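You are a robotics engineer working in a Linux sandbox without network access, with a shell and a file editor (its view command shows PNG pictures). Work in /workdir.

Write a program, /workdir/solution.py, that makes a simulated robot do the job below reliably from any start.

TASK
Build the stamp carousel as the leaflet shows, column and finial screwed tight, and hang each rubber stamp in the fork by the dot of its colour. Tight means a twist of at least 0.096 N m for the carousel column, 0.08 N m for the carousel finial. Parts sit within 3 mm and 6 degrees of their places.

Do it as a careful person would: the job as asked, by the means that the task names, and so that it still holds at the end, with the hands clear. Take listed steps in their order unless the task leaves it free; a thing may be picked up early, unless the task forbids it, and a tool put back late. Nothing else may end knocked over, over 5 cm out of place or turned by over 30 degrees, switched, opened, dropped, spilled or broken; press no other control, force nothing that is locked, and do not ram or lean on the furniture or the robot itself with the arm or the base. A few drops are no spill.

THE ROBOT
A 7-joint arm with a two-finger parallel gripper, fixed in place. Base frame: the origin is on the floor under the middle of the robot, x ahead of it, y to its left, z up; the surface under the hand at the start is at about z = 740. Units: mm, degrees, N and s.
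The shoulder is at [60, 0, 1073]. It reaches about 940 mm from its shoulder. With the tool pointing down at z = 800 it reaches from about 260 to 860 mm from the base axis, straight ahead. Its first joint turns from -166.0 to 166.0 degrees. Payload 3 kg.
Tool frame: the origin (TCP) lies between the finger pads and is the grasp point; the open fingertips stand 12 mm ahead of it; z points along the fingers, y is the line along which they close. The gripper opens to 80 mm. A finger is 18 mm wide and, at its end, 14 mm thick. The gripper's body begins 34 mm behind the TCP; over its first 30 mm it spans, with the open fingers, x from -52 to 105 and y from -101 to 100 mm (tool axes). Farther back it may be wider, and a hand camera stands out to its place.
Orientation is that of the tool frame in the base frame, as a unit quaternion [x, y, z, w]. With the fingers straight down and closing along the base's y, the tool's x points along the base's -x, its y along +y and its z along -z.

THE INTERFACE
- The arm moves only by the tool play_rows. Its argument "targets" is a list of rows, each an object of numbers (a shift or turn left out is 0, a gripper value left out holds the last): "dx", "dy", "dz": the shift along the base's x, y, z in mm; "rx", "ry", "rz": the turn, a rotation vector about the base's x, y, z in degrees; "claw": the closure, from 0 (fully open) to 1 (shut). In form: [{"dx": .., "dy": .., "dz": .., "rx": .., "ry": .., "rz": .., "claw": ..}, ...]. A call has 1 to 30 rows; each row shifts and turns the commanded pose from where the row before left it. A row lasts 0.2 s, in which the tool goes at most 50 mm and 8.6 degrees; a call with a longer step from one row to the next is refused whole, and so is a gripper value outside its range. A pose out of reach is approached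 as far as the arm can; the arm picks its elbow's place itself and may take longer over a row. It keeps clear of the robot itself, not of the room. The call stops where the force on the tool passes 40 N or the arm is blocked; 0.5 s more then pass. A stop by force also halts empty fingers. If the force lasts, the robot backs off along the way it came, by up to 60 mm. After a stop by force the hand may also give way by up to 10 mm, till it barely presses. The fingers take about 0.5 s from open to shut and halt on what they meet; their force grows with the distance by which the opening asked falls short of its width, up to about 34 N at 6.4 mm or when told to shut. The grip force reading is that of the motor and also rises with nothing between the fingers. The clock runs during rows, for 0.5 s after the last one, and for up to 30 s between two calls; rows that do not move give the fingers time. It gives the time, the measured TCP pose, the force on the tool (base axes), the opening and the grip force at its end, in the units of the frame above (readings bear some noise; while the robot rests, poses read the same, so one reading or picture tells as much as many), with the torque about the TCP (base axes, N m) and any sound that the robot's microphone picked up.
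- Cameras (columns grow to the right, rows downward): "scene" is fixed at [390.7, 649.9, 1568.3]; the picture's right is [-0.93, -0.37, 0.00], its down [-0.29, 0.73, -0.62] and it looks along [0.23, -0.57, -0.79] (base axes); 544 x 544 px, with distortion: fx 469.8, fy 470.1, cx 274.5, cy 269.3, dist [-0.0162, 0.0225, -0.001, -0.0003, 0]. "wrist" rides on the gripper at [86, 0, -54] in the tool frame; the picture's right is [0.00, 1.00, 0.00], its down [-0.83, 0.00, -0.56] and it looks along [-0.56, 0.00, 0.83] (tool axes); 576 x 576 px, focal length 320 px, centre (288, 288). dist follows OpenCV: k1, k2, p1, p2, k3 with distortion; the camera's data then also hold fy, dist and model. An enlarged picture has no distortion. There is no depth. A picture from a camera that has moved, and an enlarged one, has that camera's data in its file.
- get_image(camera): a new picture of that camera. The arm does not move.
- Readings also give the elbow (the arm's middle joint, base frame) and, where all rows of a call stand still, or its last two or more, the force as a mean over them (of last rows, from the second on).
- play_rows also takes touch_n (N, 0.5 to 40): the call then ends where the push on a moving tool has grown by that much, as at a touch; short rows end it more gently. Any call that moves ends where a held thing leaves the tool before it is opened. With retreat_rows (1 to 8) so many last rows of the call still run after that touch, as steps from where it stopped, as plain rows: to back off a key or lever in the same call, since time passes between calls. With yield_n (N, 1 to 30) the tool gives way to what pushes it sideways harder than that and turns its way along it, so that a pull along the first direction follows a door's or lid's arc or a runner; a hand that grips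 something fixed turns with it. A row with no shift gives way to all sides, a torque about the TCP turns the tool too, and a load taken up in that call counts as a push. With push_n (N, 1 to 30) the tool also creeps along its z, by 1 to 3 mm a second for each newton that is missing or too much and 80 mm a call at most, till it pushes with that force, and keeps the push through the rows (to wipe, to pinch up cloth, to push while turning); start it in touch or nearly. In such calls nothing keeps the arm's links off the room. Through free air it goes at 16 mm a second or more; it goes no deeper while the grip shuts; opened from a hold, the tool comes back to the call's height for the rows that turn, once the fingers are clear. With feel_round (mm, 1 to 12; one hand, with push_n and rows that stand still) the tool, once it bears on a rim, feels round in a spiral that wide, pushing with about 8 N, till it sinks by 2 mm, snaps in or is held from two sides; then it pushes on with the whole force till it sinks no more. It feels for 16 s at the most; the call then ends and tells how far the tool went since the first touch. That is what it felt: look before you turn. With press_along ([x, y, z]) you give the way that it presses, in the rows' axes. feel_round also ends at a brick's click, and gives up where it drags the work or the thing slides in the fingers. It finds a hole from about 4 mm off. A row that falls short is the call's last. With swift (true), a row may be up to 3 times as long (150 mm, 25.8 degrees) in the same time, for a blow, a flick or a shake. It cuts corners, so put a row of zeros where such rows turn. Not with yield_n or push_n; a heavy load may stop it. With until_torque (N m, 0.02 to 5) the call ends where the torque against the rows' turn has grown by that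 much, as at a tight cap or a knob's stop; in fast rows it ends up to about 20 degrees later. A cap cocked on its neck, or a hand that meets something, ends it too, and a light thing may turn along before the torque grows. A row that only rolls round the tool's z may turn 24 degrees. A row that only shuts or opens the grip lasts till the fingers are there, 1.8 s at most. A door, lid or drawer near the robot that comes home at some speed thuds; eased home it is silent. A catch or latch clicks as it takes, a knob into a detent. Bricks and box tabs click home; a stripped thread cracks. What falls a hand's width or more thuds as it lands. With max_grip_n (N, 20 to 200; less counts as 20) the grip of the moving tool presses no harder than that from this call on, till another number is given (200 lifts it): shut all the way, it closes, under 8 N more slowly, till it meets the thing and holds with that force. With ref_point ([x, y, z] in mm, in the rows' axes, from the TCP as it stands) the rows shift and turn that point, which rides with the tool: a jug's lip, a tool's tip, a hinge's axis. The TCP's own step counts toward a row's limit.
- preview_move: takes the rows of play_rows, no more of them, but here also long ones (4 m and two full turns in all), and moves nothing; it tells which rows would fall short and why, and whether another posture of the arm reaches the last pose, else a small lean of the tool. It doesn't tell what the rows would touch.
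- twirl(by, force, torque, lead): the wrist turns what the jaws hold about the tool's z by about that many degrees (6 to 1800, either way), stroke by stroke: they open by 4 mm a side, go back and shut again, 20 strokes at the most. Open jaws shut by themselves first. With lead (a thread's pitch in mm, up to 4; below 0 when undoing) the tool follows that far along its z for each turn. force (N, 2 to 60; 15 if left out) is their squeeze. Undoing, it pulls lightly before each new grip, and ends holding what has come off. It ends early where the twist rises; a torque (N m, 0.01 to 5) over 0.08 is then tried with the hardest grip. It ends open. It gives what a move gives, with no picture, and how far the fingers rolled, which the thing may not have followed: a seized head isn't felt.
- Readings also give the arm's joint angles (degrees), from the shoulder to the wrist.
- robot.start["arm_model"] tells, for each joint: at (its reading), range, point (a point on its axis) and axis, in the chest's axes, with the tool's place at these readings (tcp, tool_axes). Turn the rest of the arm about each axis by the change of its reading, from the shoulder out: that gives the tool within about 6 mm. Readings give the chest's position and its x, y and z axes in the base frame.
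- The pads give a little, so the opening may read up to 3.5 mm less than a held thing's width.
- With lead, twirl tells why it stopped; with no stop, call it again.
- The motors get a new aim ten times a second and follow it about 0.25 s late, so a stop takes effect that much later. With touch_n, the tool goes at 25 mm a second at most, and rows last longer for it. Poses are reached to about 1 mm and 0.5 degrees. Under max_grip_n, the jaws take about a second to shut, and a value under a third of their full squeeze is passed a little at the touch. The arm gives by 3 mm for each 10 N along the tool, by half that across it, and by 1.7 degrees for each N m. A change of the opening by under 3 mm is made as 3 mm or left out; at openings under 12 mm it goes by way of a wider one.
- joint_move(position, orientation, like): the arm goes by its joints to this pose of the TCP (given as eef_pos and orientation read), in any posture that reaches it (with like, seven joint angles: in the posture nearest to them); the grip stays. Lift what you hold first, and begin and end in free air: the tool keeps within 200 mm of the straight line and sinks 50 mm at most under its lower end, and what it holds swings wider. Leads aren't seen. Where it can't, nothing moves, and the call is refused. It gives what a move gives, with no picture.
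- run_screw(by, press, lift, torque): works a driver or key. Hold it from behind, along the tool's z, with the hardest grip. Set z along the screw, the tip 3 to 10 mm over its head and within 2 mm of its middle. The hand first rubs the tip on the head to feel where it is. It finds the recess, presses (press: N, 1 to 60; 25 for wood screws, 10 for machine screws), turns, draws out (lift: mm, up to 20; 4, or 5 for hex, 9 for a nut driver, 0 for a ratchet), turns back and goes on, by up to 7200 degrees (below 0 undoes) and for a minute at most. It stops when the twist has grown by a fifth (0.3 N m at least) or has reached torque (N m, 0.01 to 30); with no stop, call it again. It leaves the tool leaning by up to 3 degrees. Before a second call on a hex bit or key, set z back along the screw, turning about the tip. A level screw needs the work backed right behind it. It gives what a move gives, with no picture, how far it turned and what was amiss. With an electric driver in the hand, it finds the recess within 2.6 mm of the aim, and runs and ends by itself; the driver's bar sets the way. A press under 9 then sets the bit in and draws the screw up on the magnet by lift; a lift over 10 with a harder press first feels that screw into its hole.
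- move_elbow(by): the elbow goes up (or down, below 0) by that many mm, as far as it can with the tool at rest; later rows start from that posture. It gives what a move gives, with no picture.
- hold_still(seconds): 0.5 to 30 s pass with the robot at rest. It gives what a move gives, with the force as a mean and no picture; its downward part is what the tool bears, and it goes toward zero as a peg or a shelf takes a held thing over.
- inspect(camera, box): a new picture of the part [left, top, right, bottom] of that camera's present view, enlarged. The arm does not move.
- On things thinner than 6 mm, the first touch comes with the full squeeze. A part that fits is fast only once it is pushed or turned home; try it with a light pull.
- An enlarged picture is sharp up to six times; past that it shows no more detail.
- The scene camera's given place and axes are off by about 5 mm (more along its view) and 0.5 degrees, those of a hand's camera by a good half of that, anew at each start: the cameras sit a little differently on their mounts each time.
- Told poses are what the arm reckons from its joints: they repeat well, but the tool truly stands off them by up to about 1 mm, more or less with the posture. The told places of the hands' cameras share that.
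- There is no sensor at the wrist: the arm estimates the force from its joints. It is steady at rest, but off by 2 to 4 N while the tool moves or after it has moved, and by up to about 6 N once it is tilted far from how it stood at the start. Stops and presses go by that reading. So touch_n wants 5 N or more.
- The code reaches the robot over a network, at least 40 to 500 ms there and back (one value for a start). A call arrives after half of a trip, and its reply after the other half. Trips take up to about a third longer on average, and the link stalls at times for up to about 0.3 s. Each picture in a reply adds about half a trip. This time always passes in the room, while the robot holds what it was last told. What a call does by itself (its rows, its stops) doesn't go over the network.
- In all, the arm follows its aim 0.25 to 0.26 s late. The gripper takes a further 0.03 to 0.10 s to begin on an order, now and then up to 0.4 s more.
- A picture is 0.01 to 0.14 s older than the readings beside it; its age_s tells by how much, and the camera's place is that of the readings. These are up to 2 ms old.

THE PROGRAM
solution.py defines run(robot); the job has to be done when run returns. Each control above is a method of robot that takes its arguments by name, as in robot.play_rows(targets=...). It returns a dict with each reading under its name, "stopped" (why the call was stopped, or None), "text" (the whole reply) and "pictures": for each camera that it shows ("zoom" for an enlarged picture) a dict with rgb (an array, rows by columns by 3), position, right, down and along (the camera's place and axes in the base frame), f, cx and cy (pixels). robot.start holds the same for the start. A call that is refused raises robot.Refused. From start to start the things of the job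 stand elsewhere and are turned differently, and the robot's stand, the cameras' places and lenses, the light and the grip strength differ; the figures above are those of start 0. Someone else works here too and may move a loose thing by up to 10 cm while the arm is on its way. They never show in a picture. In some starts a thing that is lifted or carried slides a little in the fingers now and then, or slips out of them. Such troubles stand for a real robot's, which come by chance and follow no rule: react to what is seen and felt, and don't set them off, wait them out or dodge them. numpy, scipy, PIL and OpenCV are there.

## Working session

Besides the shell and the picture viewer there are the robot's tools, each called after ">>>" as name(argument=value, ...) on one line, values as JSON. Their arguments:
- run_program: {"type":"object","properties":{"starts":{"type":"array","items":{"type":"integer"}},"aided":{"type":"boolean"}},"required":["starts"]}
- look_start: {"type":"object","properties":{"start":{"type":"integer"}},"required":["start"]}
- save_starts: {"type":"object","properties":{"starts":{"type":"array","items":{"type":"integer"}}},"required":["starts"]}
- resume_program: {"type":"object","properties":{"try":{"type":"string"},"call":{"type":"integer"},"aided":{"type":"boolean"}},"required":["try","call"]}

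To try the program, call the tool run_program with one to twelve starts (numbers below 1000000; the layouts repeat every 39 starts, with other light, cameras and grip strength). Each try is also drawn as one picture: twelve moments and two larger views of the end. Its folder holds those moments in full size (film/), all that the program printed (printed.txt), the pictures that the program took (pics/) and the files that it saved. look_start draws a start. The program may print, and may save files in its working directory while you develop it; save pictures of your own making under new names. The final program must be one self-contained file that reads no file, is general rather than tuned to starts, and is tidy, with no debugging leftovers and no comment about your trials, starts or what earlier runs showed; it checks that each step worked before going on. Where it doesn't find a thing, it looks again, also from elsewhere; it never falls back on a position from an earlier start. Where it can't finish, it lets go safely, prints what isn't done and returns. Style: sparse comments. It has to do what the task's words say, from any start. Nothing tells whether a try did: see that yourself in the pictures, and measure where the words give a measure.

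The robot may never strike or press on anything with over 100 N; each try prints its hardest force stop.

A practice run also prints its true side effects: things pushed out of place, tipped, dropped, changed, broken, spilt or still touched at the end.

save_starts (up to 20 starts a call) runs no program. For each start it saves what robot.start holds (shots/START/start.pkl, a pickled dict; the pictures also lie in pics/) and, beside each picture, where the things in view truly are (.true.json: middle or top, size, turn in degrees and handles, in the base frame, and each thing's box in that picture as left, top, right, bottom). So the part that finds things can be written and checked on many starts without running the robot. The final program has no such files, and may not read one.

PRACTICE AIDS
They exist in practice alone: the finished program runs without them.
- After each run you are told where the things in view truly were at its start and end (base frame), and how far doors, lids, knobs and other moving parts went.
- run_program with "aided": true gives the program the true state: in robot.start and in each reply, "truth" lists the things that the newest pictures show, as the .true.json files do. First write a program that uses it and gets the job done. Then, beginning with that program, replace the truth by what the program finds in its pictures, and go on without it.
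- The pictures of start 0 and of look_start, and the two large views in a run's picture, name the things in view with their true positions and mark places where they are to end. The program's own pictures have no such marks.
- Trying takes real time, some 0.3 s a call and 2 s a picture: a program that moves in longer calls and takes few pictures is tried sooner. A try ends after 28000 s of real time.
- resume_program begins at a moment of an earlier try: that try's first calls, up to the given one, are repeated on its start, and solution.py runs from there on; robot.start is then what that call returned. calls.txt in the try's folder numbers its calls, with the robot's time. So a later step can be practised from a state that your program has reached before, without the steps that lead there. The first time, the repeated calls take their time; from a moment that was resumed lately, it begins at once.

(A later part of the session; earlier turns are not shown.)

```bash
cd /workdir && ls && wc -l src/*.py && cat dev/mk.sh && cat dev/inj.py && ls runs | tail -20
```

```text
dev
lay.py
mont.py
pics
runs
shots
solution.py
src
start0
   232 src/a_base.py
   178 src/b_arm.py
   416 src/c_vision.py
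   415 src/d_cell.py
   411 src/e_handle.py
   415 src/f_job.py
  2067 total
#!/bin/bash
# mk.sh [exp file]: dev build with recorder;  mk.sh final: clean build
cd /workdir
if [ "$1" = final ]; then cat src/*.py | grep -v '#D$' > solution.py; else cat src/*.py ${1:+dev/$1} dev/rec.py > solution.py; fi
python3 -m py_compile solution.py && rm -rf __pycache__


_init, _inj = Job.__init__, dict(job=None, part=None, left=None, count=0)
DROP_P, DROP_MAX = 0.3, 3


def _new_init(self, robot):
    _init(self, robot)
    _inj.update(job=self, rng=np.random.default_rng(int(robot.start['pictures']['wrist']['rgb'].astype(np.int64).sum())))


Job.__init__ = _new_init


def inject(rec, name, kw):
    job = _inj['job']
    if job is None: return
    if job.held is not _inj['part']:
        rng = _inj['rng']
        _inj['part'], _inj['left'] = job.held, None
        if job.held and _inj['count'] < DROP_MAX and rng.random() < DROP_P:
            _inj['left'] = rng.uniform(35, 250 + 1.2 * norm(flat(job.hand.p - job.foot.p)))
    if _inj['left'] is None: return
    if job.held is job.wheel: _inj['left'] = min(_inj['left'], max(norm(flat(job.hand.p - job.foot.p)) - 110, 0) + 40) if norm(flat(job.hand.p - job.foot.p)) > 150 else 1e9
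    if name == 'joint_move':
        d = norm(np.array(kw['position']) - job.hand.p)
        if d > _inj['left']: raise rec.robot.Refused('injected')
        _inj['left'] -= d
    elif name == 'play_rows' and 'push_n' not in kw:
        rows = kw['targets']
        for i, row in enumerate(rows):
            _inj['left'] -= norm([row.get(k, 0) for k in ('dx', 'dy', 'dz')])
            if _inj['left'] < 0:
                _inj['left'], _inj['count'] = None, _inj['count'] + 1
                rows = rows[:i] + [dict(row, claw=max(1 - (job.hand.width + 8) / 80, 0))] + rows[i + 1:i + 3]
                rec.robot.play_rows(**dict(kw, targets=rows))
                r = dict(rec.robot.play_rows(targets=[{}, {}, {}]))
                r['width'], r['stopped'] = 0.0, 'injected slip'
                print('DROP', job.held.name, np.round(r['eef_pos']), 'r', round(norm(flat(r['eef_pos'] - job.foot.p))))
                return r


_let_go = Job.let_go
SKEW_P = 0.25


def _skewed(self, rise=60):
    part, hand, rng = self.held, self.hand, _inj['rng']
    if part.kind == 'stamp' and rise == 50 and rng.random() < SKEW_P:
        angle, out = rng.choice([-1, 1]) * rng.choice([3, 5, 8, 15, 30, 45]), rng.choice([0, 0, 1.5, 2.5, 4])
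        if self.arm.rolls_freely(hand.aim, (hand.aim[0], turn(Z, angle) @ hand.aim[1])):
            hand.line(hand.aim[0] + out * unit(flat(hand.p - self.wheel.p)) + Z, turn(Z, angle) @ hand.aim[1], 20)
            hand.shift(-Z, 10)
            print('SKEW', part.name, angle, out)
    _let_go(self, rise)


Job.let_go = _skewed
018_start28
018_start3
019_start10
019_start37
019_start38
019_start6
019_start7
019_start8
020_start11
020_start12
020_start37
020_start38
020_start6
020_start7
021_start11
021_start13
021_start14
021_start15
021_start37
021_start38
```

```bash
cd /workdir && cat src/a_base.py src/b_arm.py
```

```text
"""Builds the stamp carousel and hangs the stamps. Units: mm, degrees, N."""
import contextlib
import copy
import functools
import itertools
import typing

import cv2
import numpy as np
from scipy.ndimage import gaussian_filter1d
from scipy.optimize import linear_sum_assignment
from scipy.spatial.transform import Rotation

X, Y, Z = np.eye(3)
DOWN = np.diag([-1.0, 1.0, -1.0])


def turn(axis, degrees=1.0):
    return cv2.Rodrigues(np.radians(np.asarray(axis, float) * degrees))[0]


def rotvec(R):
    return np.degrees(Rotation.from_matrix(R).as_rotvec())


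def norm(v):
    return float(np.linalg.norm(v))


def unit(v):
    return np.asarray(v, float) / max(norm(v), 1e-9)


def flat(v):
    return np.array([v[0], v[1], 0.0])


def heading(degrees):
    return np.array([np.cos(np.radians(degrees)), np.sin(np.radians(degrees)), 0.0])


def bearing(v):
    return float(np.degrees(np.arctan2(v[1], v[0])))


def wrap(degrees):
    return (degrees + 180.0) % 360.0 - 180.0


def swing(a, b):
    """The shortest rotation that takes direction a to direction b."""
    axis = np.cross(a, b)
    return turn(unit(axis), np.degrees(np.arctan2(norm(axis), a @ b)))


def tool(facing, lean=0.0):
    """Fingers down, camera looking along `facing`, fingertips swung that way by `lean`."""
    return turn(Z, facing) @ turn(Y, -lean) @ DOWN


def lathe(profile, at=(0, 0), sides=36):
    angles = np.linspace(0, 2 * np.pi, sides, endpoint=False)
    return np.vstack([np.c_[at[0] + r * np.cos(angles), at[1] + r * np.sin(angles), np.full(sides, z)]
                      for r, z in profile])


def cuboid(xs, ys, zs):
    return np.array(list(itertools.product(xs, ys, zs)), float)


def ring(radius, height, count=8, phase=0.0):
    return [radius * heading(phase + 360 * i / count) + height * Z for i in range(count)]


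# The hand, in the tool frame. Finger shapes are for the +y finger of shut jaws.
LENS = np.array([86.0, 0.0, -53.6])
LENS_AXES = turn(Y, -34.22) @ np.array([Y, -X, Z]).T
FINGER_SHAPES = [cuboid((-9.5, 9.5), (0, 14.5), (-7, 12.5)),
                 np.vstack([cuboid((-10, 10), (7, 15), (-6,)), cuboid((-12, 12), (8, 26), (-24, -36))])]
PALM_FACE = cuboid((-18, 18), (-100, 100), (-60, -34))
FINGER_BALLS = np.array([(x, y, z, 4.0) for x in (-5, 5) for y, z in
                         ((4, 8), (10, 8), (4, -2), (10, -2), (14, -11), (18, -18), (21, -25), (21, -32))])
HAND_BALLS = np.array([(0, y, z, r) for y in range(-84, 85, 14) for z, r in ((-53, 20), (-76, 24), (-100, 24))]
                      + [(-43, y, z, 11) for y in (-9, 9) for z in (-54, -65, -76)]
                      + [(95, 0, -66, 22), (72, 0, -76, 10), (56, 0, -83, 10), (40, 0, -90, 10)]
                      + [(0, 0, z, 48) for z in (-135, -165, -200, -235)]
                      + [(*v, 26) for v in ring(66, -130)], float)

# Log brightness, log red over blue and log greenness, each less that of the table top.
PAINTS = {"white": (0.65, 0.23, 0.02), "black": (-0.7, 0.31, -0.04), "yellow": (0.15, 1.55, 0.52),
          "orange": (-0.15, 1.52, 0.04), "red": (-0.3, 1.32, -0.47), "brown": (-0.45, 0.7, -0.05),
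          "pink": (0.35, 0.5, -0.37), "purple": (-0.2, -0.03, -0.58), "blue": (-0.15, -0.72, -0.16),
          "green": (-0.28, 0.19, 0.6)}
TONES = dict(PAINTS, beech=(-0.05, 0.8, 0.04), walnut=(-0.42, 0.7, -0.11), brass=(0.0, 0.95, 0.15),
             iron=(-0.5, 0.28, -0.01), steel=(0.05, 0.26, 0.01), paper=(0.6, 0.36, 0.05))
BLENDS = {"dot": tuple(PAINTS), "vivid": ("yellow", "orange", "red", "pink", "purple", "blue", "green")}
GREY = np.float32([0.25, 0.0])

STUD_TOP, BOSS_TOP = 42.0, 28.0
COLUMN_LENGTH, FLANGE_TOP, SPINDLE_TOP = 150.6, 100.0, 139.6
PLATE, HUB_TOP, COLLAR_HEIGHT = 3.6, 29.5, 8.5
DOT_RADIUS, SEAT_RADIUS, RIM_RADIUS = 58.0, 81.5, 104.0
KNOB_BASE = 46.2
CLEAR_HEIGHT = 85.0  # over the tops of standing stamps
LIFT = 9.0  # of a knob over the wheel, to pass the bumps of its fork
HANDY, TURN_RANGE = 20, (-45, 95)  # bearings of a fork, from the wheel's near side, that suit the wrist
TIME_LIMIT = 7000.0

# Convex pieces as (stuff, corners); later ones are drawn over earlier ones.
SHAPES = {
    "foot": [("iron", lathe([(65.7, 1.8), (65.7, 5.7), (63.7, 8.6)], sides=72)),
             ("steel", lathe([(4, BOSS_TOP), (4, 39), (2.8, STUD_TOP)]))],
    "column": [("walnut", lathe([(15.9, 0), (15.9, 5), (11.35, 10)])),
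               ("walnut", lathe([(11.35, 10), (11.35, 87.6)])),
               ("walnut", lathe([(11.35, 87.6), (17.85, 95.8), (17.85, FLANGE_TOP)])),
               ("steel", lathe([(4.9, FLANGE_TOP), (4.9, 138.3), (4.3, SPINDLE_TOP)])),
               ("steel", lathe([(2.8, SPINDLE_TOP), (2.8, 149.3), (1.5, COLUMN_LENGTH)]))],
    "wheel": [("dot", lathe([(9.47, PLATE)], at)) for at in ring(DOT_RADIUS, 0, 10)]
             + [("steel", lathe([(14, PLATE), (14, 27.4), (13, HUB_TOP)])), ("hole", lathe([(5.28, HUB_TOP)]))],
    "collar": [("brass", lathe([(11.9, 7.6), (11.6, 8.3)])), ("hole", lathe([(5.34, 7.7)]))],
    "collar on edge": [("brass", lathe([(11.7, 0.2), (11.7, 8.2)]))],
    "finial": [("walnut", lathe([(10.5, 0), (12.35, 1.6), (12.45, 15.4), (10.4, 21.9), (4.9, 28), (1, 29.9)]))],
    "stamp": [("beech", cuboid((-18.8, 18.8), (-8.8, 8.8), (2.5, 15.1))),
              ("paint", lathe([(6.45, 15.1), (4.47, 18.1)])), ("paint", lathe([(4.47, 18), (4.47, 46)])),
              ("paint", lathe([(9, 44.5), (11.95, 49.2), (11.97, 63.3), (9, 69.4), (0.5, 71.3)]))],
    "leaflet": [("paper", np.array([(x, y, z) for x, z in ((0, 2), (150, 266)) for y in (-212, 212)], float))],
}
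# Cylinders (radius, bottom, top), some drawn out along x and y, that enclose each kind of part.
SOLIDS = {
    "foot": [(66, 0, 10), (42, 0, 16), (21, 0, BOSS_TOP), (4, 0, STUD_TOP)],
    "column": [(16, 0, 9), (11.5, 0, 90), (18, 90, FLANGE_TOP), (5, 0, COLUMN_LENGTH)],
    "wheel": [(RIM_RADIUS, 0, PLATE), (14, 0, HUB_TOP)],
    "collar": [(12, 0, COLLAR_HEIGHT)],
    "finial": [(12.5, 0, 30)],
    "stamp": [(2, 0, 15, 17, 7), (6, 0, 45), (12, 45, 72)],
}
# Ways of resting on the table: attitude, height of the origin, period of the yaw.
RESTS = {
    "foot": [(np.eye(3), 0, 0)],
    "column": [(turn(Y, 88.3), 14.5, 360), (np.eye(3), 0, 0)],
    "wheel": [(np.eye(3), 0, 36)],
    "collar": [(np.eye(3), 0, 0), (turn(Y, 90), 11.5, 180)],
    "finial": [(np.eye(3), 0, 0), (turn(Y, 90), 12.4, 360)],
    "stamp": [(np.eye(3), 0, 180), (turn(Y, 86) @ turn(Z, 90), 8.7, 360), (turn(Y, 98), 19, 360)],
    "leaflet": [(np.eye(3), 0, 360)],
}
# For putting down: how far the hand may tilt, and from what tilt the part still falls on to its base.
TILTS = {"column": (63, 0), "wheel": (63, 0), "collar": (27, 66), "finial": (25, 24), "stamp": (45, 10)}
# Where each kind is gripped: height of the pads' middle, and the diameter there.
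GRIPS = {"column": (120, 9.8), "wheel": (20, 28), "collar": (4, 24), "finial": (9, 25), "stamp": (59, 24)}
# Points where a part's colour should show (weight over 0) or should not (under 0).
MARKS = {
    "foot": [("iron", v, 1) for v in ring(50, 11) + ring(30, 16, 4)] + [("table", v, 1) for v in ring(82, 0, 12)],
    "column": [("walnut", z * Z, 1) for z in (8, 25, 42, 59, 76, 93)] + [("steel", z * Z, 0.5) for z in (112, 130)]
              + [("walnut", v, -0.5) for v in cuboid((0,), (-26, 26), (20, 50, 80))]
              + [("walnut", z * Z, -0.5) for z in (-18, 125)],
    "wheel": [("vivid", v, 1) for v in ring(DOT_RADIUS, PLATE, 10)]
             + [("vivid", v, -0.5) for v in ring(DOT_RADIUS, PLATE, 10, 18) + ring(86, PLATE, 10, 18)],
    "collar": [("brass", v, 1) for v in ring(8.5, 8)] + [("brass", v, -1) for v in ring(19, 8)],
    "finial": [("walnut", v, 1) for v in ring(5, 15, 4)] + [("walnut", v, -0.5) for v in ring(23, 15)],
    "stamp": [("paint", v, 1) for v in ring(5, 58, 4)] + [("paint", v, -0.5) for v in ring(25, 58)]
             + [("beech", v, 0.7) for v in cuboid((-13, 13), (0,), (12,))],
    "leaflet": [("paper", np.array([0.57 * z, y, z]), 1) for z in (10, 45) for y in (-196, -150, -25, 25, 150, 196)]
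               + [("paper", np.array([-18.0, y, 0]), -1) for y in (-196, -100, 0, 100, 196)]
               + [("paper", np.array([0.57 * z, y, z]), -1) for z in (10, 45) for y in (-230, 230)],
}


class Trouble(Exception):
    """A step did not go as planned and may be tried again."""


class NoWay(Trouble):
    """A pose cannot be reached; nothing has moved."""


class Part:
    def __init__(self, kind, colour=None):
        self.kind, self.colour = kind, colour
        self.name = f"{colour} {kind}" if colour else kind
        self.p, self.R = None, np.eye(3)
        self.fitted, self.lost_near, self.failed_grips = False, None, []
        self.label_known = False  # once it is, a stamp's label is on its +y side

    def at(self, p, R=None):
        other = copy.copy(self)
        other.p, other.R = np.array(p, float), self.R if R is None else R
        return other

    def forget(self, near=None):
        self.lost_near = near if near is not None else self.lost_near if self.p is None else self.middle
        self.p, self.fitted, self.label_known = None, False, False

    def world(self, local):
        return self.p + np.asarray(local, float) @ self.R.T

    @property
    def upright(self):
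        return self.R[2, 2] > 0.8

    @property
    def middle(self):
        return self.world(Z * max(points[:, 2].max() for _, points in SHAPES[self.kind]) / 2)

    @property
    def lowest(self):
        return self.hull_points()[:, 2].min()

    def pieces(self):
        shape = SHAPES["collar on edge" if self.kind == "collar" and not self.upright else self.kind]
        return [(self.colour if stuff == "paint" else stuff, self.world(points)) for stuff, points in shape]

    def distance(self, points):
        local = (points - self.p) @ self.R
        x, y, z = local.T
        if self.kind == "leaflet":
            return np.max([0.492 * z - 0.871 * x - 4, abs(y) - 218, z - 270, x - 200], axis=0)
        gaps = [np.stack([np.hypot(*np.maximum(abs(local[:, :2]) - (drawn or 0), 0).T) - r, np.maximum(low - z, z - high)])
                for r, low, high, *drawn in SOLIDS[self.kind]]
        return np.min([np.linalg.norm(np.maximum(g, 0), axis=0) + np.minimum(g.max(0), 0) for g in gaps], axis=0)

    def hull_points(self):
        return self.world(hull_points(self.kind))


@functools.cache
def hull_points(kind):
    points = []
    for r, low, high, *drawn in SOLIDS[kind]:
        circles = lathe([(r, z) for z in np.linspace(low, high, 2 + int((high - low) / 20))], sides=8 + 4 * int(r / 12))
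        points.append(circles + np.sign(circles.round(3)) * ([*drawn, 0] if drawn else 0))
    return np.vstack(points)


class Arm:
    """Kinematics of the arm, from the model that the robot gives at the start."""

    def __init__(self, start):
        model = start["arm_model"]
        axes = np.array(start["chest axes"], float).T
        origin = np.array(start["chest position"], float)
        self.zero = np.array(model["at"], float)
        self.low, self.high = np.array(model["range"], float).T + [[6], [-6]]
        self.low[3] = 30.0  # the elbow is straight just short of this
        self.mid_roll = (self.low[6] + self.high[6]) / 2
        self.points = np.array(model["point"], float) @ axes.T + origin
        self.axes = np.array([unit(axes @ a) for a in model["axis"]])
        self.tcp = axes @ model["tcp"] + origin
        self.frame = Rotation.from_matrix(axes @ np.array(model["tool_axes"], float).T).as_matrix()
        self.base = flat(self.points[0])

    def forward(self, q):
        R, t, points, axes = np.eye(3), np.zeros(3), [], []
        for point, axis, angle in zip(self.points, self.axes, q - self.zero):
            points.append(R @ point + t)
            axes.append(R @ axis)
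            R = R @ turn(axis, angle)
            t = points[-1] - R @ point
        return R @ self.tcp + t, R @ self.frame, np.array(points), np.array(axes)

    def solve(self, p, R, q, relax=0):
        """Joint angles near q for a tool pose, or None. For `relax` steps the elbow is drawn upright."""
        q = np.array(q, float)
        for i in range(40):
            tcp, frame, points, axes = self.forward(q)
            error = np.r_[(p - tcp) / 300, cv2.Rodrigues(R @ frame.T)[0].ravel()]
            if norm(error) < 1.5e-3 and i >= relax:
                return q
            J = np.vstack([np.cross(axes, tcp - points).T / 300, axes.T])
            error *= min(1, 0.4 / max(norm(error), 1e-9))
            pull = np.zeros(7)
            pull[2] = -0.8 * np.radians(q[2]) * (i < relax)
            for _ in range(2):
                inverse = J.T @ np.linalg.inv(J @ J.T + 1e-3 * np.eye(6))
                step = np.degrees(inverse @ (error - J @ pull) + pull)
                stuck = (q + step < self.low) | (q + step > self.high)
                if not stuck.any():
                    break
                J[:, stuck] = 0
            q = np.clip(q + step * min(1, 25 / max(abs(step).max(), 1e-9)), self.low, self.high)
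        return None

    def posture(self, p, R):
        """An elbow-up posture for a tool pose, or None."""
        if norm(p - 207 * R[:, 2] - self.points[0]) > 812:
            return None
        q = self.solve(p, R, [bearing(p - self.base), 15, 0, 115, 0, 50, self.mid_roll + self.roll(p, R)], relax=8)
        return q if q is not None and abs(q[2]) < 60 and q[3] > 37 and abs(q[4]) < 125 else None

    def roll(self, p, R):
        """How far the last joint is from the middle of its range, for a tool that points about down."""
        return wrap(bearing(p - self.base) - bearing(R[:, 1]) + 90 - self.mid_roll)

    def rolls_freely(self, *poses):
        """Whether the tool can go from pose to pose with the last joint clear of its stops."""
        rolls = np.array([self.roll(*pose) for pose in poses])
        return abs(rolls).max() < self.high[6] - self.mid_roll and np.ptp(rolls) < 200

    def strain(self, q):
        """How awkward a posture is: small in the middle of the joints' ranges."""
        edges = np.minimum(q - self.low, self.high - q)
        return np.maximum(30 - edges, 0).sum() / 3 + abs(q[4]) / 15 + max(25 - q[5], 0) / 3

    def balls(self, q):
        """Balls (x, y, z, radius) that enclose the forearm and the wrist."""
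        _, _, points, axes = self.forward(q)
        elbow, wrist = points[3], points[5]
        spine = [(*(wrist + share * (elbow - wrist)), 66) for share in np.linspace(0, 1, 7)]
        cheeks = [(*(wrist + share * (elbow - wrist) + side * axes[5]), 52) for side in (-70, 70) for share in (0, 0.2)]
        return np.array(spine + cheeks + [(*(wrist + points[6]) / 2, 62)])


class Hand:
    """The robot's controls, in absolute poses."""

    def __init__(self, robot):
        self.robot, self.arm, self.camera = robot, Arm(robot.start), Camera()
        self.still = True
        self.note(robot.start)

    def note(self, reply, aim=None):
        self.reply, self.stopped = reply, reply["stopped"]
        self.p, self.R = np.array(reply["eef_pos"], float), Rotation.from_quat(reply["orientation"]).as_matrix()
        self.q, self.width = np.array(reply["joint angles"], float), reply["width"]
        self.force = np.array(reply["wrist_force"], float)
        miss = np.inf if aim is None or self.stopped else norm(aim[0] - self.p)
        self.aim = aim if miss < 2.5 else (self.p, self.R)
        return miss < 14

    def call(self, control, aim=None, **arguments):
        self.still = control == "hold_still"
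        try:
            return self.note(getattr(self.robot, control)(**arguments), aim)
        except self.robot.Refused as refusal:
            raise Trouble(f"{control} was refused: {refusal}") from None

    def follow(self, poses, **options):
        for first in range(0, len(poses), 30):
            rows, (p, R) = [], self.aim
            for next_p, next_R in poses[first:first + 30]:
                change = np.r_[next_p - p, rotvec(next_R @ R.T)]
                rows.append(dict(zip(("dx", "dy", "dz", "rx", "ry", "rz"), change.tolist())))
                p, R = next_p, next_R
            if not self.call("play_rows", (p, R), targets=rows, **options):
                return False
        return True

    def line(self, p, R=None, speed=120, **options):
        start_p, start_R = self.aim
        spin = rotvec((start_R if R is None else R) @ start_R.T)
        count = 1 + int(max(norm(p - start_p) / (0.2 * speed), norm(spin) / 7))
        steps = [0.4] + [1] * (count - 1) + [0.6, 0.25] if speed > 30 else [1] * count
        shares = np.cumsum(steps) / sum(steps)
        return self.follow([(start_p + s * (p - start_p), turn(s * spin) @ start_R) for s in shares], **options)

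    def shift(self, by, speed=120, **options):
        return self.line(self.aim[0] + by, None, speed, **options)

    def orbit(self, centre, angle, rate=8):
        """Turns the tool about the upright line through `centre`."""
        start_p, start_R = self.aim
        steps = [0.25, 0.6] + [1] * (1 + int(abs(angle) / (0.2 * rate))) + [0.7, 0.4, 0.2]
        turns = [turn(Z, share * angle) for share in np.cumsum(steps) / sum(steps)]
        return self.follow([(centre + R @ (start_p - centre), R @ start_R) for R in turns])

    def joints(self, p, R, q):
        """Goes straight through joint space: in one move or, if that is refused, row by row."""
        try:
            return self.call("joint_move", (p, R), position=p.tolist(),
                             orientation=Rotation.from_matrix(R).as_quat().tolist(), like=q.tolist())
        except Trouble:
            path = np.linspace(self.q, q, 3 + int(abs(q - self.q) @ [2, 2, 2, 2, 1, 1, 1] / 5))
            return self.follow([self.arm.forward(step)[:2] for step in path[1:-1]] + [(p, R)])

    def unwind(self):
        """Raises an elbow that has swung out, after rolling the tool away from its stop."""
        if abs(self.q[2]) > 45:
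            away = turn(Z, 40 * np.sign(self.q[6] - self.arm.mid_roll))
            self.shift(50 * Z, 25, touch_n=10)
            self.line(self.aim[0], away @ self.aim[1], 25, touch_n=10)
            self.call("move_elbow", by=400)

    def jaws(self, width):
        self.call("play_rows", self.aim, targets=[{"claw": float(np.clip(1 - width / 80, 0, 1))}])

    def shut_on(self, diameter):
        self.jaws(0)
        return diameter - 4 < self.width < diameter + 2

    def come_to_rest(self):
        if not self.still:
            self.call("hold_still", self.aim, seconds=0.5)

    def picture(self):
        self.come_to_rest()
        return View(self.robot.get_image(camera="wrist")["pictures"]["wrist"], self.camera, self.width)

    def close_up(self, points, margin=10):
        """An enlarged picture that takes in the given points."""
        self.come_to_rest()
        local = ((points - self.p) @ self.R - LENS) @ LENS_AXES
        depth = np.maximum(local[:, 2:], 30)
        uv, pad = 288 + 320 * local[:, :2] / depth, 320 * margin / depth
        low, high = np.clip((uv - pad).min(0), 0, 576), np.clip((uv + pad).max(0), 0, 576)
        half = int(np.clip((high - low).max() / 2, 56, 288))
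        if half > 260:
            return self.picture()
        u, v = np.clip((low + high) / 2, half, 576 - half).astype(int).tolist()
        reply = self.robot.inspect(camera="wrist", box=[u - half, v - half, u + half, v + half])
        return View(reply["pictures"]["zoom"], self.camera, self.width)
```

```bash
cd /workdir && cat src/c_vision.py
```

```text
def sample(image, uv):
    points = np.asarray(uv, np.float32).reshape(-1, 2)
    count = len(points)
    points = np.vstack([points, np.zeros((512 - count % 512, 2), np.float32)]).reshape(-1, 512, 2)
    values = cv2.remap(image, points, None, cv2.INTER_LINEAR, borderMode=cv2.BORDER_REPLICATE)
    return values.reshape(-1, *image.shape[2:])[:count].reshape(*uv.shape[:-1], *image.shape[2:])


def log_tones(rgb):
    r, g, b = np.moveaxis(np.log(rgb + np.float32(4)), -1, 0)
    return np.stack([(r + g + b) / 3, r - b, g - (r + b) / 2], -1)


def mismatch(tones, stuff, shade=0.0):
    """Squared distance of colours from a material's, with room for shade and sheen."""
    light, chroma = tones[..., 0], tones[..., 1:]
    if stuff == "table":
        return (np.maximum(abs(chroma[..., 0] + 0.06) - 0.15, 0) / 0.05) ** 2 + (chroma[..., 1] / 0.1) ** 2
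    if stuff in BLENDS:
        return functools.reduce(np.minimum, (mismatch(tones, paint, shade) for paint in BLENDS[stuff]))
    own = np.float32(TONES[stuff][1:]) - GREY
    strength = np.clip((chroma - GREY) @ own / max(own @ own, 1e-6), 0.7, 1.3)
    off = ((chroma - GREY - strength[..., None] * own) ** 2).sum(-1) / (0.085 + 0.07 * norm(own)) ** 2
    return off + (np.maximum(abs(light - TONES[stuff][0] + shade / 2) - 0.25 - shade / 2, 0) / 0.2) ** 2


def likeness(tones, stuff, shade=0.0):
    return np.exp(-0.5 * mismatch(tones, stuff, shade))


class Camera:
    """What is learnt about a camera: how it truly sits on its mount, and how the table looks to it."""

    def __init__(self):
        self.mount = np.zeros(6)
        self.table_tone = np.zeros(3, np.float32)

    def balance(self, views):
        tones = np.vstack([log_tones(v.rgb[:v.size * 2 // 3:3, ::3]).reshape(-1, 3) for v in views])
        self.table_tone = np.median(tones[tones[:, 1] < np.percentile(tones[:, 1], 60)], axis=0)


class View:
    def __init__(self, picture, camera, width=None):
        self.rgb = np.ascontiguousarray(picture["rgb"], np.uint8)
        self.told = np.array(picture["position"], float)
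        self.axes = Rotation.from_matrix(np.array([picture[k] for k in ("right", "down", "along")]).T).as_matrix()
        self.f, self.size = picture["f"], len(self.rgb)
        self.centre = np.array([picture["cx"], picture["cy"]]) - 0.5
        self.camera, self.width = camera, width
        self.hand_R = self.axes @ LENS_AXES.T
        self.hand_p = self.told - self.hand_R @ LENS
        r, g, b = np.moveaxis(np.float32(self.rgb), -1, 0)
        self.signal = np.dstack([(r + g + b) / 3, 1.5 * (r - b), 1.5 * (g - (r + b) / 2)])
        self.grains = {}

    @property
    def eye(self):
        return self.told + self.axes @ self.camera.mount[:3]

    @property
    def R(self):
        return self.axes @ turn(self.camera.mount[3:])

    def project(self, points):
        local = (points - self.eye) @ self.R
        return self.centre + self.f * local[..., :2] / np.maximum(local[..., 2:], 1.0)

    def scale(self, point):
        return self.f / max((point - self.eye) @ self.R[:, 2], 1.0)

    def holds(self, uv, margin=3):
        return ((uv >= margin) & (uv <= np.array(self.rgb.shape[1::-1]) - 1 - margin)).all(-1)

    def tones(self, uv=None):
        return log_tones(self.rgb if uv is None else sample(self.rgb, uv)) - self.camera.table_tone

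    def hand(self):
        if self.width is None:
            return []
        pieces = [(shape + Y * self.width / 2) * [1, side, 1] for shape in FINGER_SHAPES for side in (-1, 1)]
        return [Hull(self, self.hand_p + piece @ self.hand_R.T) for piece in pieces + [PALM_FACE]]

    def open_area(self, screens):
        """255 where the picture looks downward, past the hand and past the screens (convex sets of points)."""
        v, u = np.ogrid[:self.size, :self.rgb.shape[1]]
        right, down, along = self.R[2]
        area = 255 * np.uint8(right * (u - self.centre[0]) + down * (v - self.centre[1]) + along * self.f < 0)
        for hull in self.hand():
            cv2.fillConvexPoly(area, hull.corners.astype(np.int32), 0)
        area = cv2.erode(area, np.ones((17, 17), np.uint8))
        for points in screens:
            if ((points - self.eye) @ self.R[:, 2]).min() > 10:
                cv2.fillConvexPoly(area, Hull(self, points).corners.astype(np.int32), 0)
        return cv2.erode(area, np.ones((5, 5), np.uint8))

    def grain(self, blur):
        """Edge direction (as a doubled angle) times edge strength, 0 to 1."""
        blur = round(2 * min(max(blur, 0.5), 6)) / 2
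        if blur not in self.grains:
            smooth = cv2.GaussianBlur(self.signal, (0, 0), blur)
            gx, gy = (cv2.Sobel(smooth, cv2.CV_32F, *d) * ((blur + 0.7) / 8) for d in ((1, 0), (0, 1)))
            xx, yy, xy = (gx * gx).sum(2), (gy * gy).sum(2), (gx * gy).sum(2)
            total = xx + yy + (0.03 * smooth[..., 0] + 1.5) ** 2
            self.grains = {blur: np.dstack([(xx - yy) / total, 2 * xy / total])}
        return self.grains[blur]

    def edges(self, uv, normals, reach):
        """How far along its normal each point is from the nearest strong edge, and how sure that edge is."""
        step = max(0.5, reach / 14)
        count = int(reach / step) + 4
        steps = np.arange(-count, count + 1) * step
        across = np.array([-1, 0, 1])[:, None, None, None] * max(step, 0.8) * (normals[:, None, ::-1] * [1, -1])
        profile = sample(self.signal, uv[:, None] + steps[:, None] * normals[:, None] + across).mean(0)
        profile = gaussian_filter1d(profile, 1.2, axis=1, mode="nearest")
        slope = np.linalg.norm(profile[:, 2:] - profile[:, :-2], axis=2)
        peaks = (slope[:, 1:-1] >= slope[:, :-2]) & (slope[:, 1:-1] > slope[:, 2:])
        floor = 0.02 * profile[:, count, :1] + 1.5
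        merit = peaks * np.sqrt(np.maximum(slope[:, 1:-1] - floor, 0)) * np.exp(-(steps[2:-2] / reach) ** 2)
        best, rows = merit.argmax(1) + 1, np.arange(len(uv))
        left, middle, right = (slope[rows, best + k] for k in (-1, 0, 1))
        shift = np.clip(0.5 * (right - left) / np.maximum(2 * middle - left - right, 1e-6), -0.5, 0.5)
        sure = np.clip(middle / floor[:, 0] - 1, 0, 1) * (merit.max(1) > 0)
        return steps[best + 1] + shift * step, sure


class Hull:
    def __init__(self, view, points):
        uv = view.project(points)
        self.first = cv2.convexHull(uv.astype(np.float32), returnPoints=False).ravel()
        self.second = np.roll(self.first, -1)
        self.corners = uv[self.first]
        sides = uv[self.second] - self.corners
        self.lengths = np.maximum(np.linalg.norm(sides, axis=1), 1e-9)
        self.normals = sides[:, ::-1] * [1, -1] / self.lengths[:, None]
        self.offsets = (self.normals * self.corners).sum(1)

    def outside(self, uv):
        return (uv @ self.normals.T - self.offsets).max(-1)


def outline(view, part, others=()):
    """Points on the part's visible edges, their outward normals in the picture, and the stuff inside them."""
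    scale = view.scale(part.middle)
    spots, normals, stuffs = np.zeros((0, 3)), np.zeros((0, 2)), np.zeros(0, object)
    if scale > view.f / 40:
        return spots, normals, stuffs
    pieces = part.pieces()
    hulls = [Hull(view, points) for _, points in pieces]
    step = max(scale * (1.0 if len(pieces) < 5 else 2.0), 1.5, max(h.lengths.sum() for h in hulls) / 150)
    for i, (hull, (stuff, points)) in enumerate(zip(hulls, pieces)):
        ends = np.cumsum(hull.lengths)
        along = np.arange(step / 2, ends[-1], step)
        side = np.searchsorted(ends, along)
        share = ((ends[side] - along) / hull.lengths[side])[:, None]
        new = points[hull.first[side]] * share + points[hull.second[side]] * (1 - share)
        uv = view.project(new)
        keep = view.holds(uv)
        for j, other in enumerate(hulls):
            if j > i or (j < i and pieces[j][0] == stuff):
                keep &= other.outside(uv + hull.normals[side] * 0.15 * scale) > 0
        spots, normals = np.vstack([spots, new[keep]]), np.vstack([normals, hull.normals[side][keep]])
        stuffs = np.r_[stuffs, [stuff] * keep.sum()]
    uv = view.project(spots)
    keep = np.ones(len(uv), bool)
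    for hull in view.hand():
        keep &= hull.outside(uv) > 1 + 0.5 * scale
    sight = unit(part.middle - view.eye)
    for other in others:
        if other.kind == "wheel":
            local, eye = (spots - other.p) @ other.R, (view.eye - other.p) @ other.R
            crossing = local + (eye - local) * (-local[:, 2:] / np.maximum(eye[2] - local[:, 2:], 1))
            keep &= (eye[2] < 0) | (local[:, 2] > 0) | (np.hypot(*crossing.T[:2]) > RIM_RADIUS)
        offset = other.middle - part.middle
        if offset @ sight < 0 and norm(np.cross(offset, sight)) < 130:
            for _, points in other.pieces():
                keep &= Hull(view, points).outside(uv) > 1
    return spots[keep], normals[keep], stuffs[keep]


def seek(part, views, span, step, turns=(np.eye(3),), plane=(X, Y), pivot=None, others=(), floors=()):
    """Moves the part to the shift, turn and floor at which its outline lies best on the pictures' edges."""
    ticks = np.arange(-round(span / step), round(span / step) + 1) * step
    shifts = np.array(list(itertools.product(ticks, ticks))) @ np.array(plane)
    pivot = part.middle if pivot is None else pivot
    best = (-1.0, part.p, part.R)
    for R, floor in itertools.product(turns, floors or [None]):
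        trial = part.at(pivot + R @ (part.p - pivot), R @ part.R)
        if floor is not None:
            trial.p[2] += floor - trial.lowest
        total, count = np.zeros(len(shifts)), 10
        for view in views:
            spots, normals, _ = outline(view, trial, others)
            if len(spots):
                skip = 1 + len(spots) // 70
                (nx, ny), spots = normals[::skip].T, spots[::skip]
                grain = sample(view.grain(0.6 * step * view.scale(pivot)), view.project(spots + shifts[:, None]))
                total += skip * (grain[..., 0] @ (nx * nx - ny * ny) + grain[..., 1] @ (2 * nx * ny))
                count += skip * len(spots)
        if total.max() / count > best[0]:
            best = (total.max() / count, trial.p + shifts[total.argmax()], trial.R)
    _, part.p, part.R = best


def adjust(sightings, slack, reaches, frame=np.eye(3), others=(), camera=None):
    """Fits the poses of (part, views) pairs to edges; with a camera, also its mount and the table's height."""
    spread = np.r_[np.tile(slack, len(sightings)), [4, 4, 5, 0.4, 0.4, 0.4, 1.0] if camera else np.zeros(7)] + 1e-4
    moved = np.zeros(len(spread))
    if camera:
        moved[-7:-1] = camera.mount
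    for reach in reaches:
        H, b = np.diag(spread ** -2.0), -moved / spread ** 2
        for i, (part, views) in enumerate(sightings):
            slots = np.r_[6 * i:6 * i + 6, -7:0]
            for view in views:
                spots, normals, _ = outline(view, part, others)
                if len(spots) < 5:
                    continue
                uv, scale = view.project(spots), view.scale(part.middle)
                window = max(reach, 1.5 / scale)
                gaps, sure = view.edges(uv, normals, window * scale)
                gaps = gaps / scale
                g = np.stack([((view.project(spots + 0.01 * e) - uv) * normals).sum(1) for e in np.eye(3)], 1)
                g /= 0.01 * scale
                J = np.c_[g @ frame, np.radians(np.cross(spots - part.middle, g)) @ frame,
                          -g @ view.axes, -np.radians(np.cross(spots - view.eye, g)) @ view.axes, g[:, 2]]
                weights = sure / (1 + (gaps / (0.35 * window)) ** 2) ** 2 / (0.3 ** 2 + (0.6 / scale) ** 2)
                H[np.ix_(slots, slots)] += J.T @ (J * weights[:, None])
                b[slots] += J.T @ (weights * gaps)
        change = np.linalg.solve(H, b)
        moved += change
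        for (part, _), own in zip(sightings, change[:-7].reshape(-1, 6)):
            R, middle = turn(frame @ own[3:]), part.middle
            part.p, part.R = middle + R @ (part.p - middle) + frame @ own[:3] + change[-1] * Z, R @ part.R
        if camera:
            camera.mount = camera.mount + change[-7:-1]
    return moved[-1]


def agreement(part, views, others=()):
    """The share of the outline that lies on edges, and how well the colours just inside it match."""
    hits, colours = [np.zeros(8)], [np.zeros(3)]
    for view in views:
        spots, normals, stuffs = outline(view, part, others)
        if len(spots) < 5:
            continue
        uv, scale = view.project(spots), view.scale(part.middle)
        near = max(0.5 * scale, 0.9)
        gaps, sure = view.edges(uv, normals, 2 * near + 0.7)
        hits.append((gaps < near) * (gaps > -near - 0.7) * np.minimum(2 * sure, 1))  # blur eats into dark things
        tones = view.tones(uv - normals * max(3 * scale, 2))
        for stuff in set(stuffs) - {"hole", "steel"}:
            colours.append(likeness(tones[stuffs == stuff], stuff, shade=0.6))
    return np.concatenate(hits).mean(), np.concatenate(colours).mean()


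def settle(part, views, span, yaws=(0,), others=()):
    """Finds a part that rests within `span` of where it is thought to be."""
    step = max(span / 6, 0.8)
    seek(part, views, span, step, [turn(Z, yaw) for yaw in yaws], others=others)
    tip = 0 if part.upright else 1.5
    adjust([(part, views)], [5, 5, tip / 2, tip, tip, 10], [2 * step, 1.5, 1, 0.7, 0.6], others=others)
    return agreement(part, views, others)


def settle_propped(part, views, floor, yaws, others):
    """Finds a part that leans or lies on something, near where it is thought to be."""
    views = sorted(views, key=lambda view: -len(outline(view, part, others)[0]))[:4]
    tips = [turn((a, b, 0)) for a in range(-24, 25, 8) for b in range(-24, 25, 8) if np.hypot(a, b) < 28]
    for _ in range(2):
        seek(part, views, 21, 3, tips, others=others, floors=(floor, floor + 10, floor + 20))
        seek(part, views, 15, 3, [turn(part.R[:, 2] if part.upright else Z, yaw) for yaw in yaws], others=others)
        tips = [turn((a, b, 0)) for a in range(-12, 13, 4) for b in range(-12, 13, 4)]
    adjust([(part, views)], [8, 8, 8, 8, 8, 10], [6, 5, 4, 3, 2, 1.5, 1, 0.7, 0.6], others=others)
    return agreement(part, views, others) if part.lowest > floor - 3 else (0, 0)


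def read_label(stamp, view):
    """Turns the stamp's frame so that its label is on the +y side, if the picture shows a long side."""
    sight = unit(view.eye - stamp.world(9 * Z)) @ stamp.R
    face = view.project(stamp.world(cuboid(np.linspace(-11, 11, 12), (8.8 * np.sign(sight[1]),), (7.5, 9, 10.5))))
    wood = view.project(stamp.world(cuboid((-16, -13, 13, 16), np.sign(sight[1]) * np.array([3, 6]), (15.1,))))
    if abs(sight[1]) < 0.25 or not view.holds(face).all():
        return
    light, warmth, _ = view.tones(face).T
    paleness = np.median(view.tones(wood)[:, 1]) - np.median(warmth)
    pattern = np.percentile(light, 90) - np.percentile(light, 10)
    print("   label", stamp.name, round(paleness + pattern, 2), sight)  #D
    if (paleness + pattern > 0.42) != (sight[1] > 0):
        stamp.R = stamp.R @ turn(Z, 180)
    stamp.label_known = True


class Dots:
    """The colours of the wheel's dots, in the order of the wheel's frame."""

    def __init__(self, wheel, views):
        self.tones, _ = self.read(wheel, views)
        costs = np.array([np.sqrt(mismatch(self.tones, paint)) for paint in PAINTS])
        self.angles = dict(zip(PAINTS, 36.0 * linear_sum_assignment(costs)[1]))
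        print("   dots", sorted(self.angles, key=self.angles.get))  #D

    @staticmethod
    def read(wheel, views, others=()):
        spots = wheel.world([[dot + v for v in ring(5, 0, 6)] for dot in ring(DOT_RADIUS, PLATE, 10)])
        samples = [[] for _ in spots]
        for view in views:
            uv = view.project(spots)
            seen = view.holds(uv)
            for hull in view.hand() + [Hull(view, points) for other in others for _, points in other.pieces()]:
                seen &= hull.outside(uv) > 2
            for tones, mask, kept in zip(view.tones(uv), seen, samples):
                kept.extend(tones[mask])
        seen = np.array([len(kept) > 2 for kept in samples])
        return np.array([np.median(kept, axis=0) if kept else np.zeros(3) for kept in samples]), seen

    def align(self, wheel, views, others=()):
        """Turns the wheel's frame by whole forks till the colours are in their places."""
        tones, seen = self.read(wheel, views, others)
        if seen.sum() >= 4:
            costs = [np.linalg.norm((tones - np.roll(self.tones, k, 0))[seen] * [0.5, 1, 1], axis=1).mean()
                     for k in range(10)]
            if min(costs) < 0.7 * costs[0]:
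                wheel.R = wheel.R @ turn(Z, 36 * np.argmin(costs))
                print("   realigned", np.round(costs, 2))  #D


class Chart:
    """Several views laid over each other on a grid across the table, at any height."""
    CELL = 3.0

    def __init__(self, views, table, low, high, screens=()):
        self.views, self.table = views, table
        self.low = np.array(low[:2], float)
        self.size = tuple(int((high[i] - low[i]) / self.CELL) for i in (0, 1))
        self.areas = [view.open_area(screens) for view in views]
        self.maps, self.layers = {}, {}

    def overlay(self, images, height):
        total = np.zeros(self.size[::-1], np.float32)
        for view, image in zip(self.views, images):
            lens = np.array([[view.f, 0, view.centre[0]], [0, view.f, view.centre[1]], [0, 0, 1]])
            plane = np.c_[self.CELL * X, self.CELL * Y, np.r_[self.low, self.table + height] - view.eye]
            total += cv2.warpPerspective(image, lens @ view.R.T @ plane, self.size,
                                         flags=cv2.INTER_LINEAR | cv2.WARP_INVERSE_MAP)
        return total / 255

    def layer(self, stuff, height=0.0):
        height = 4 * round(height / 4)
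        if (stuff, height) not in self.layers:
            if stuff not in self.maps:
                self.maps[stuff] = [np.uint8(likeness(v.tones(), stuff) * a) for v, a in zip(self.views, self.areas)]
            self.layers[stuff, height] = self.overlay(self.maps[stuff], height) / (self.overlay(self.areas, height) + 0.3)
        return self.layers[stuff, height]

    def top(self):
        """Corners of the table top, as far as it is seen."""
        mask = cv2.morphologyEx((self.layer("table") > 0.45).astype(np.uint8), cv2.MORPH_OPEN, np.ones((5, 5)))
        contours = cv2.findContours(mask, cv2.RETR_EXTERNAL, cv2.CHAIN_APPROX_SIMPLE)[0]
        if not contours:
            raise Trouble("the table top is not in view")
        return (cv2.convexHull(max(contours, key=cv2.contourArea))[:, 0] * self.CELL + self.low).astype(np.float32)

    def guesses(self, part, rest, count=4):
        attitude, lift, period = rest
        marks = MARKS[part.kind]
        yaws = np.arange(0, period, {36: 6, 180: 45, 360: 10}[period]) if period else [0]
        width, height = self.size
        best, best_yaw = np.full((height, width), -9, np.float32), np.zeros((height, width), np.float32)
        for yaw in yaws:
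            score = np.zeros((height, width), np.float32)
            for stuff, spot, weight in marks:
                spot = turn(Z, yaw) @ attitude @ spot + lift * Z
                layer = self.layer(part.colour if stuff == "paint" else stuff, max(spot[2], 0))
                dx, dy = np.round(spot[:2] / self.CELL).astype(int)
                if abs(dx) < width and abs(dy) < height:
                    score[max(-dy, 0):height - max(dy, 0), max(-dx, 0):width - max(dx, 0)] += (
                        weight * layer[max(dy, 0):height - max(-dy, 0), max(dx, 0):width - max(-dx, 0)])
            best_yaw[score > best] = yaw
            best = np.maximum(best, score)
        best /= sum(weight for _, _, weight in marks if weight > 0)
        found = []
        while len(found) < count and best.max() > max([0.08] + [0.5 * score for score, _ in found]):
            row, col = np.unravel_index(best.argmax(), best.shape)
            p = np.r_[self.low + self.CELL * np.array([col, row]), self.table + lift]
            found.append((best[row, col], part.at(p, turn(Z, best_yaw[row, col]) @ attitude)))
            cv2.circle(best, (int(col), int(row)), 7, -9, -1)
        return found

    def find(self, part, others, top, least=0.5, props=True):
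        """The best-supported pose of the part that is within `top` and not taken by another, or None."""
        self.maps, self.layers = {}, {}
        spans = {0: (0,), 36: range(-18, 18, 3), 180: range(-75, 91, 15), 360: range(-16, 17, 4)}
        guesses = [(score, guess, spans[rest[2]]) for rest in RESTS[part.kind] for score, guess in self.guesses(part, rest)
                   if cv2.pointPolygonTest(top, tuple(guess.middle[:2]), False) >= 0]
        guesses.sort(key=lambda item: -item[0])
        best, best_merit, best_edge = None, 0.0, 0.0
        for propped in (False, True):
            if propped and (best_edge > 0.7 or not props):
                break
            for score, guess, yaws in guesses[:4] if propped else guesses:
                if best_merit > score * 0.9 or (propped and score < 0.15):
                    break
                trial = guess.at(guess.p)
                if propped:
                    edge, colour = settle_propped(trial, self.views, self.table, yaws, others)
                    edge -= 0.12
                else:
                    edge, colour = settle(trial, self.views, 18 if part.kind == "leaflet" else 9, yaws, others)
                gaps = [other.distance(trial.middle[None])[0] + 12 * (other.kind == "leaflet") for other in others]
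                if propped: print("   propped", part.name, round(score, 2), round(edge, 2), round(colour, 2), trial.p, trial.R[:, 2], round(best_edge, 2))  #D
                if edge > least and colour > 0.25 and min(gaps, default=9) > 2 and score * edge ** 2 > best_merit:
                    best, best_merit, best_edge = trial, score * edge ** 2, edge
        return best
```

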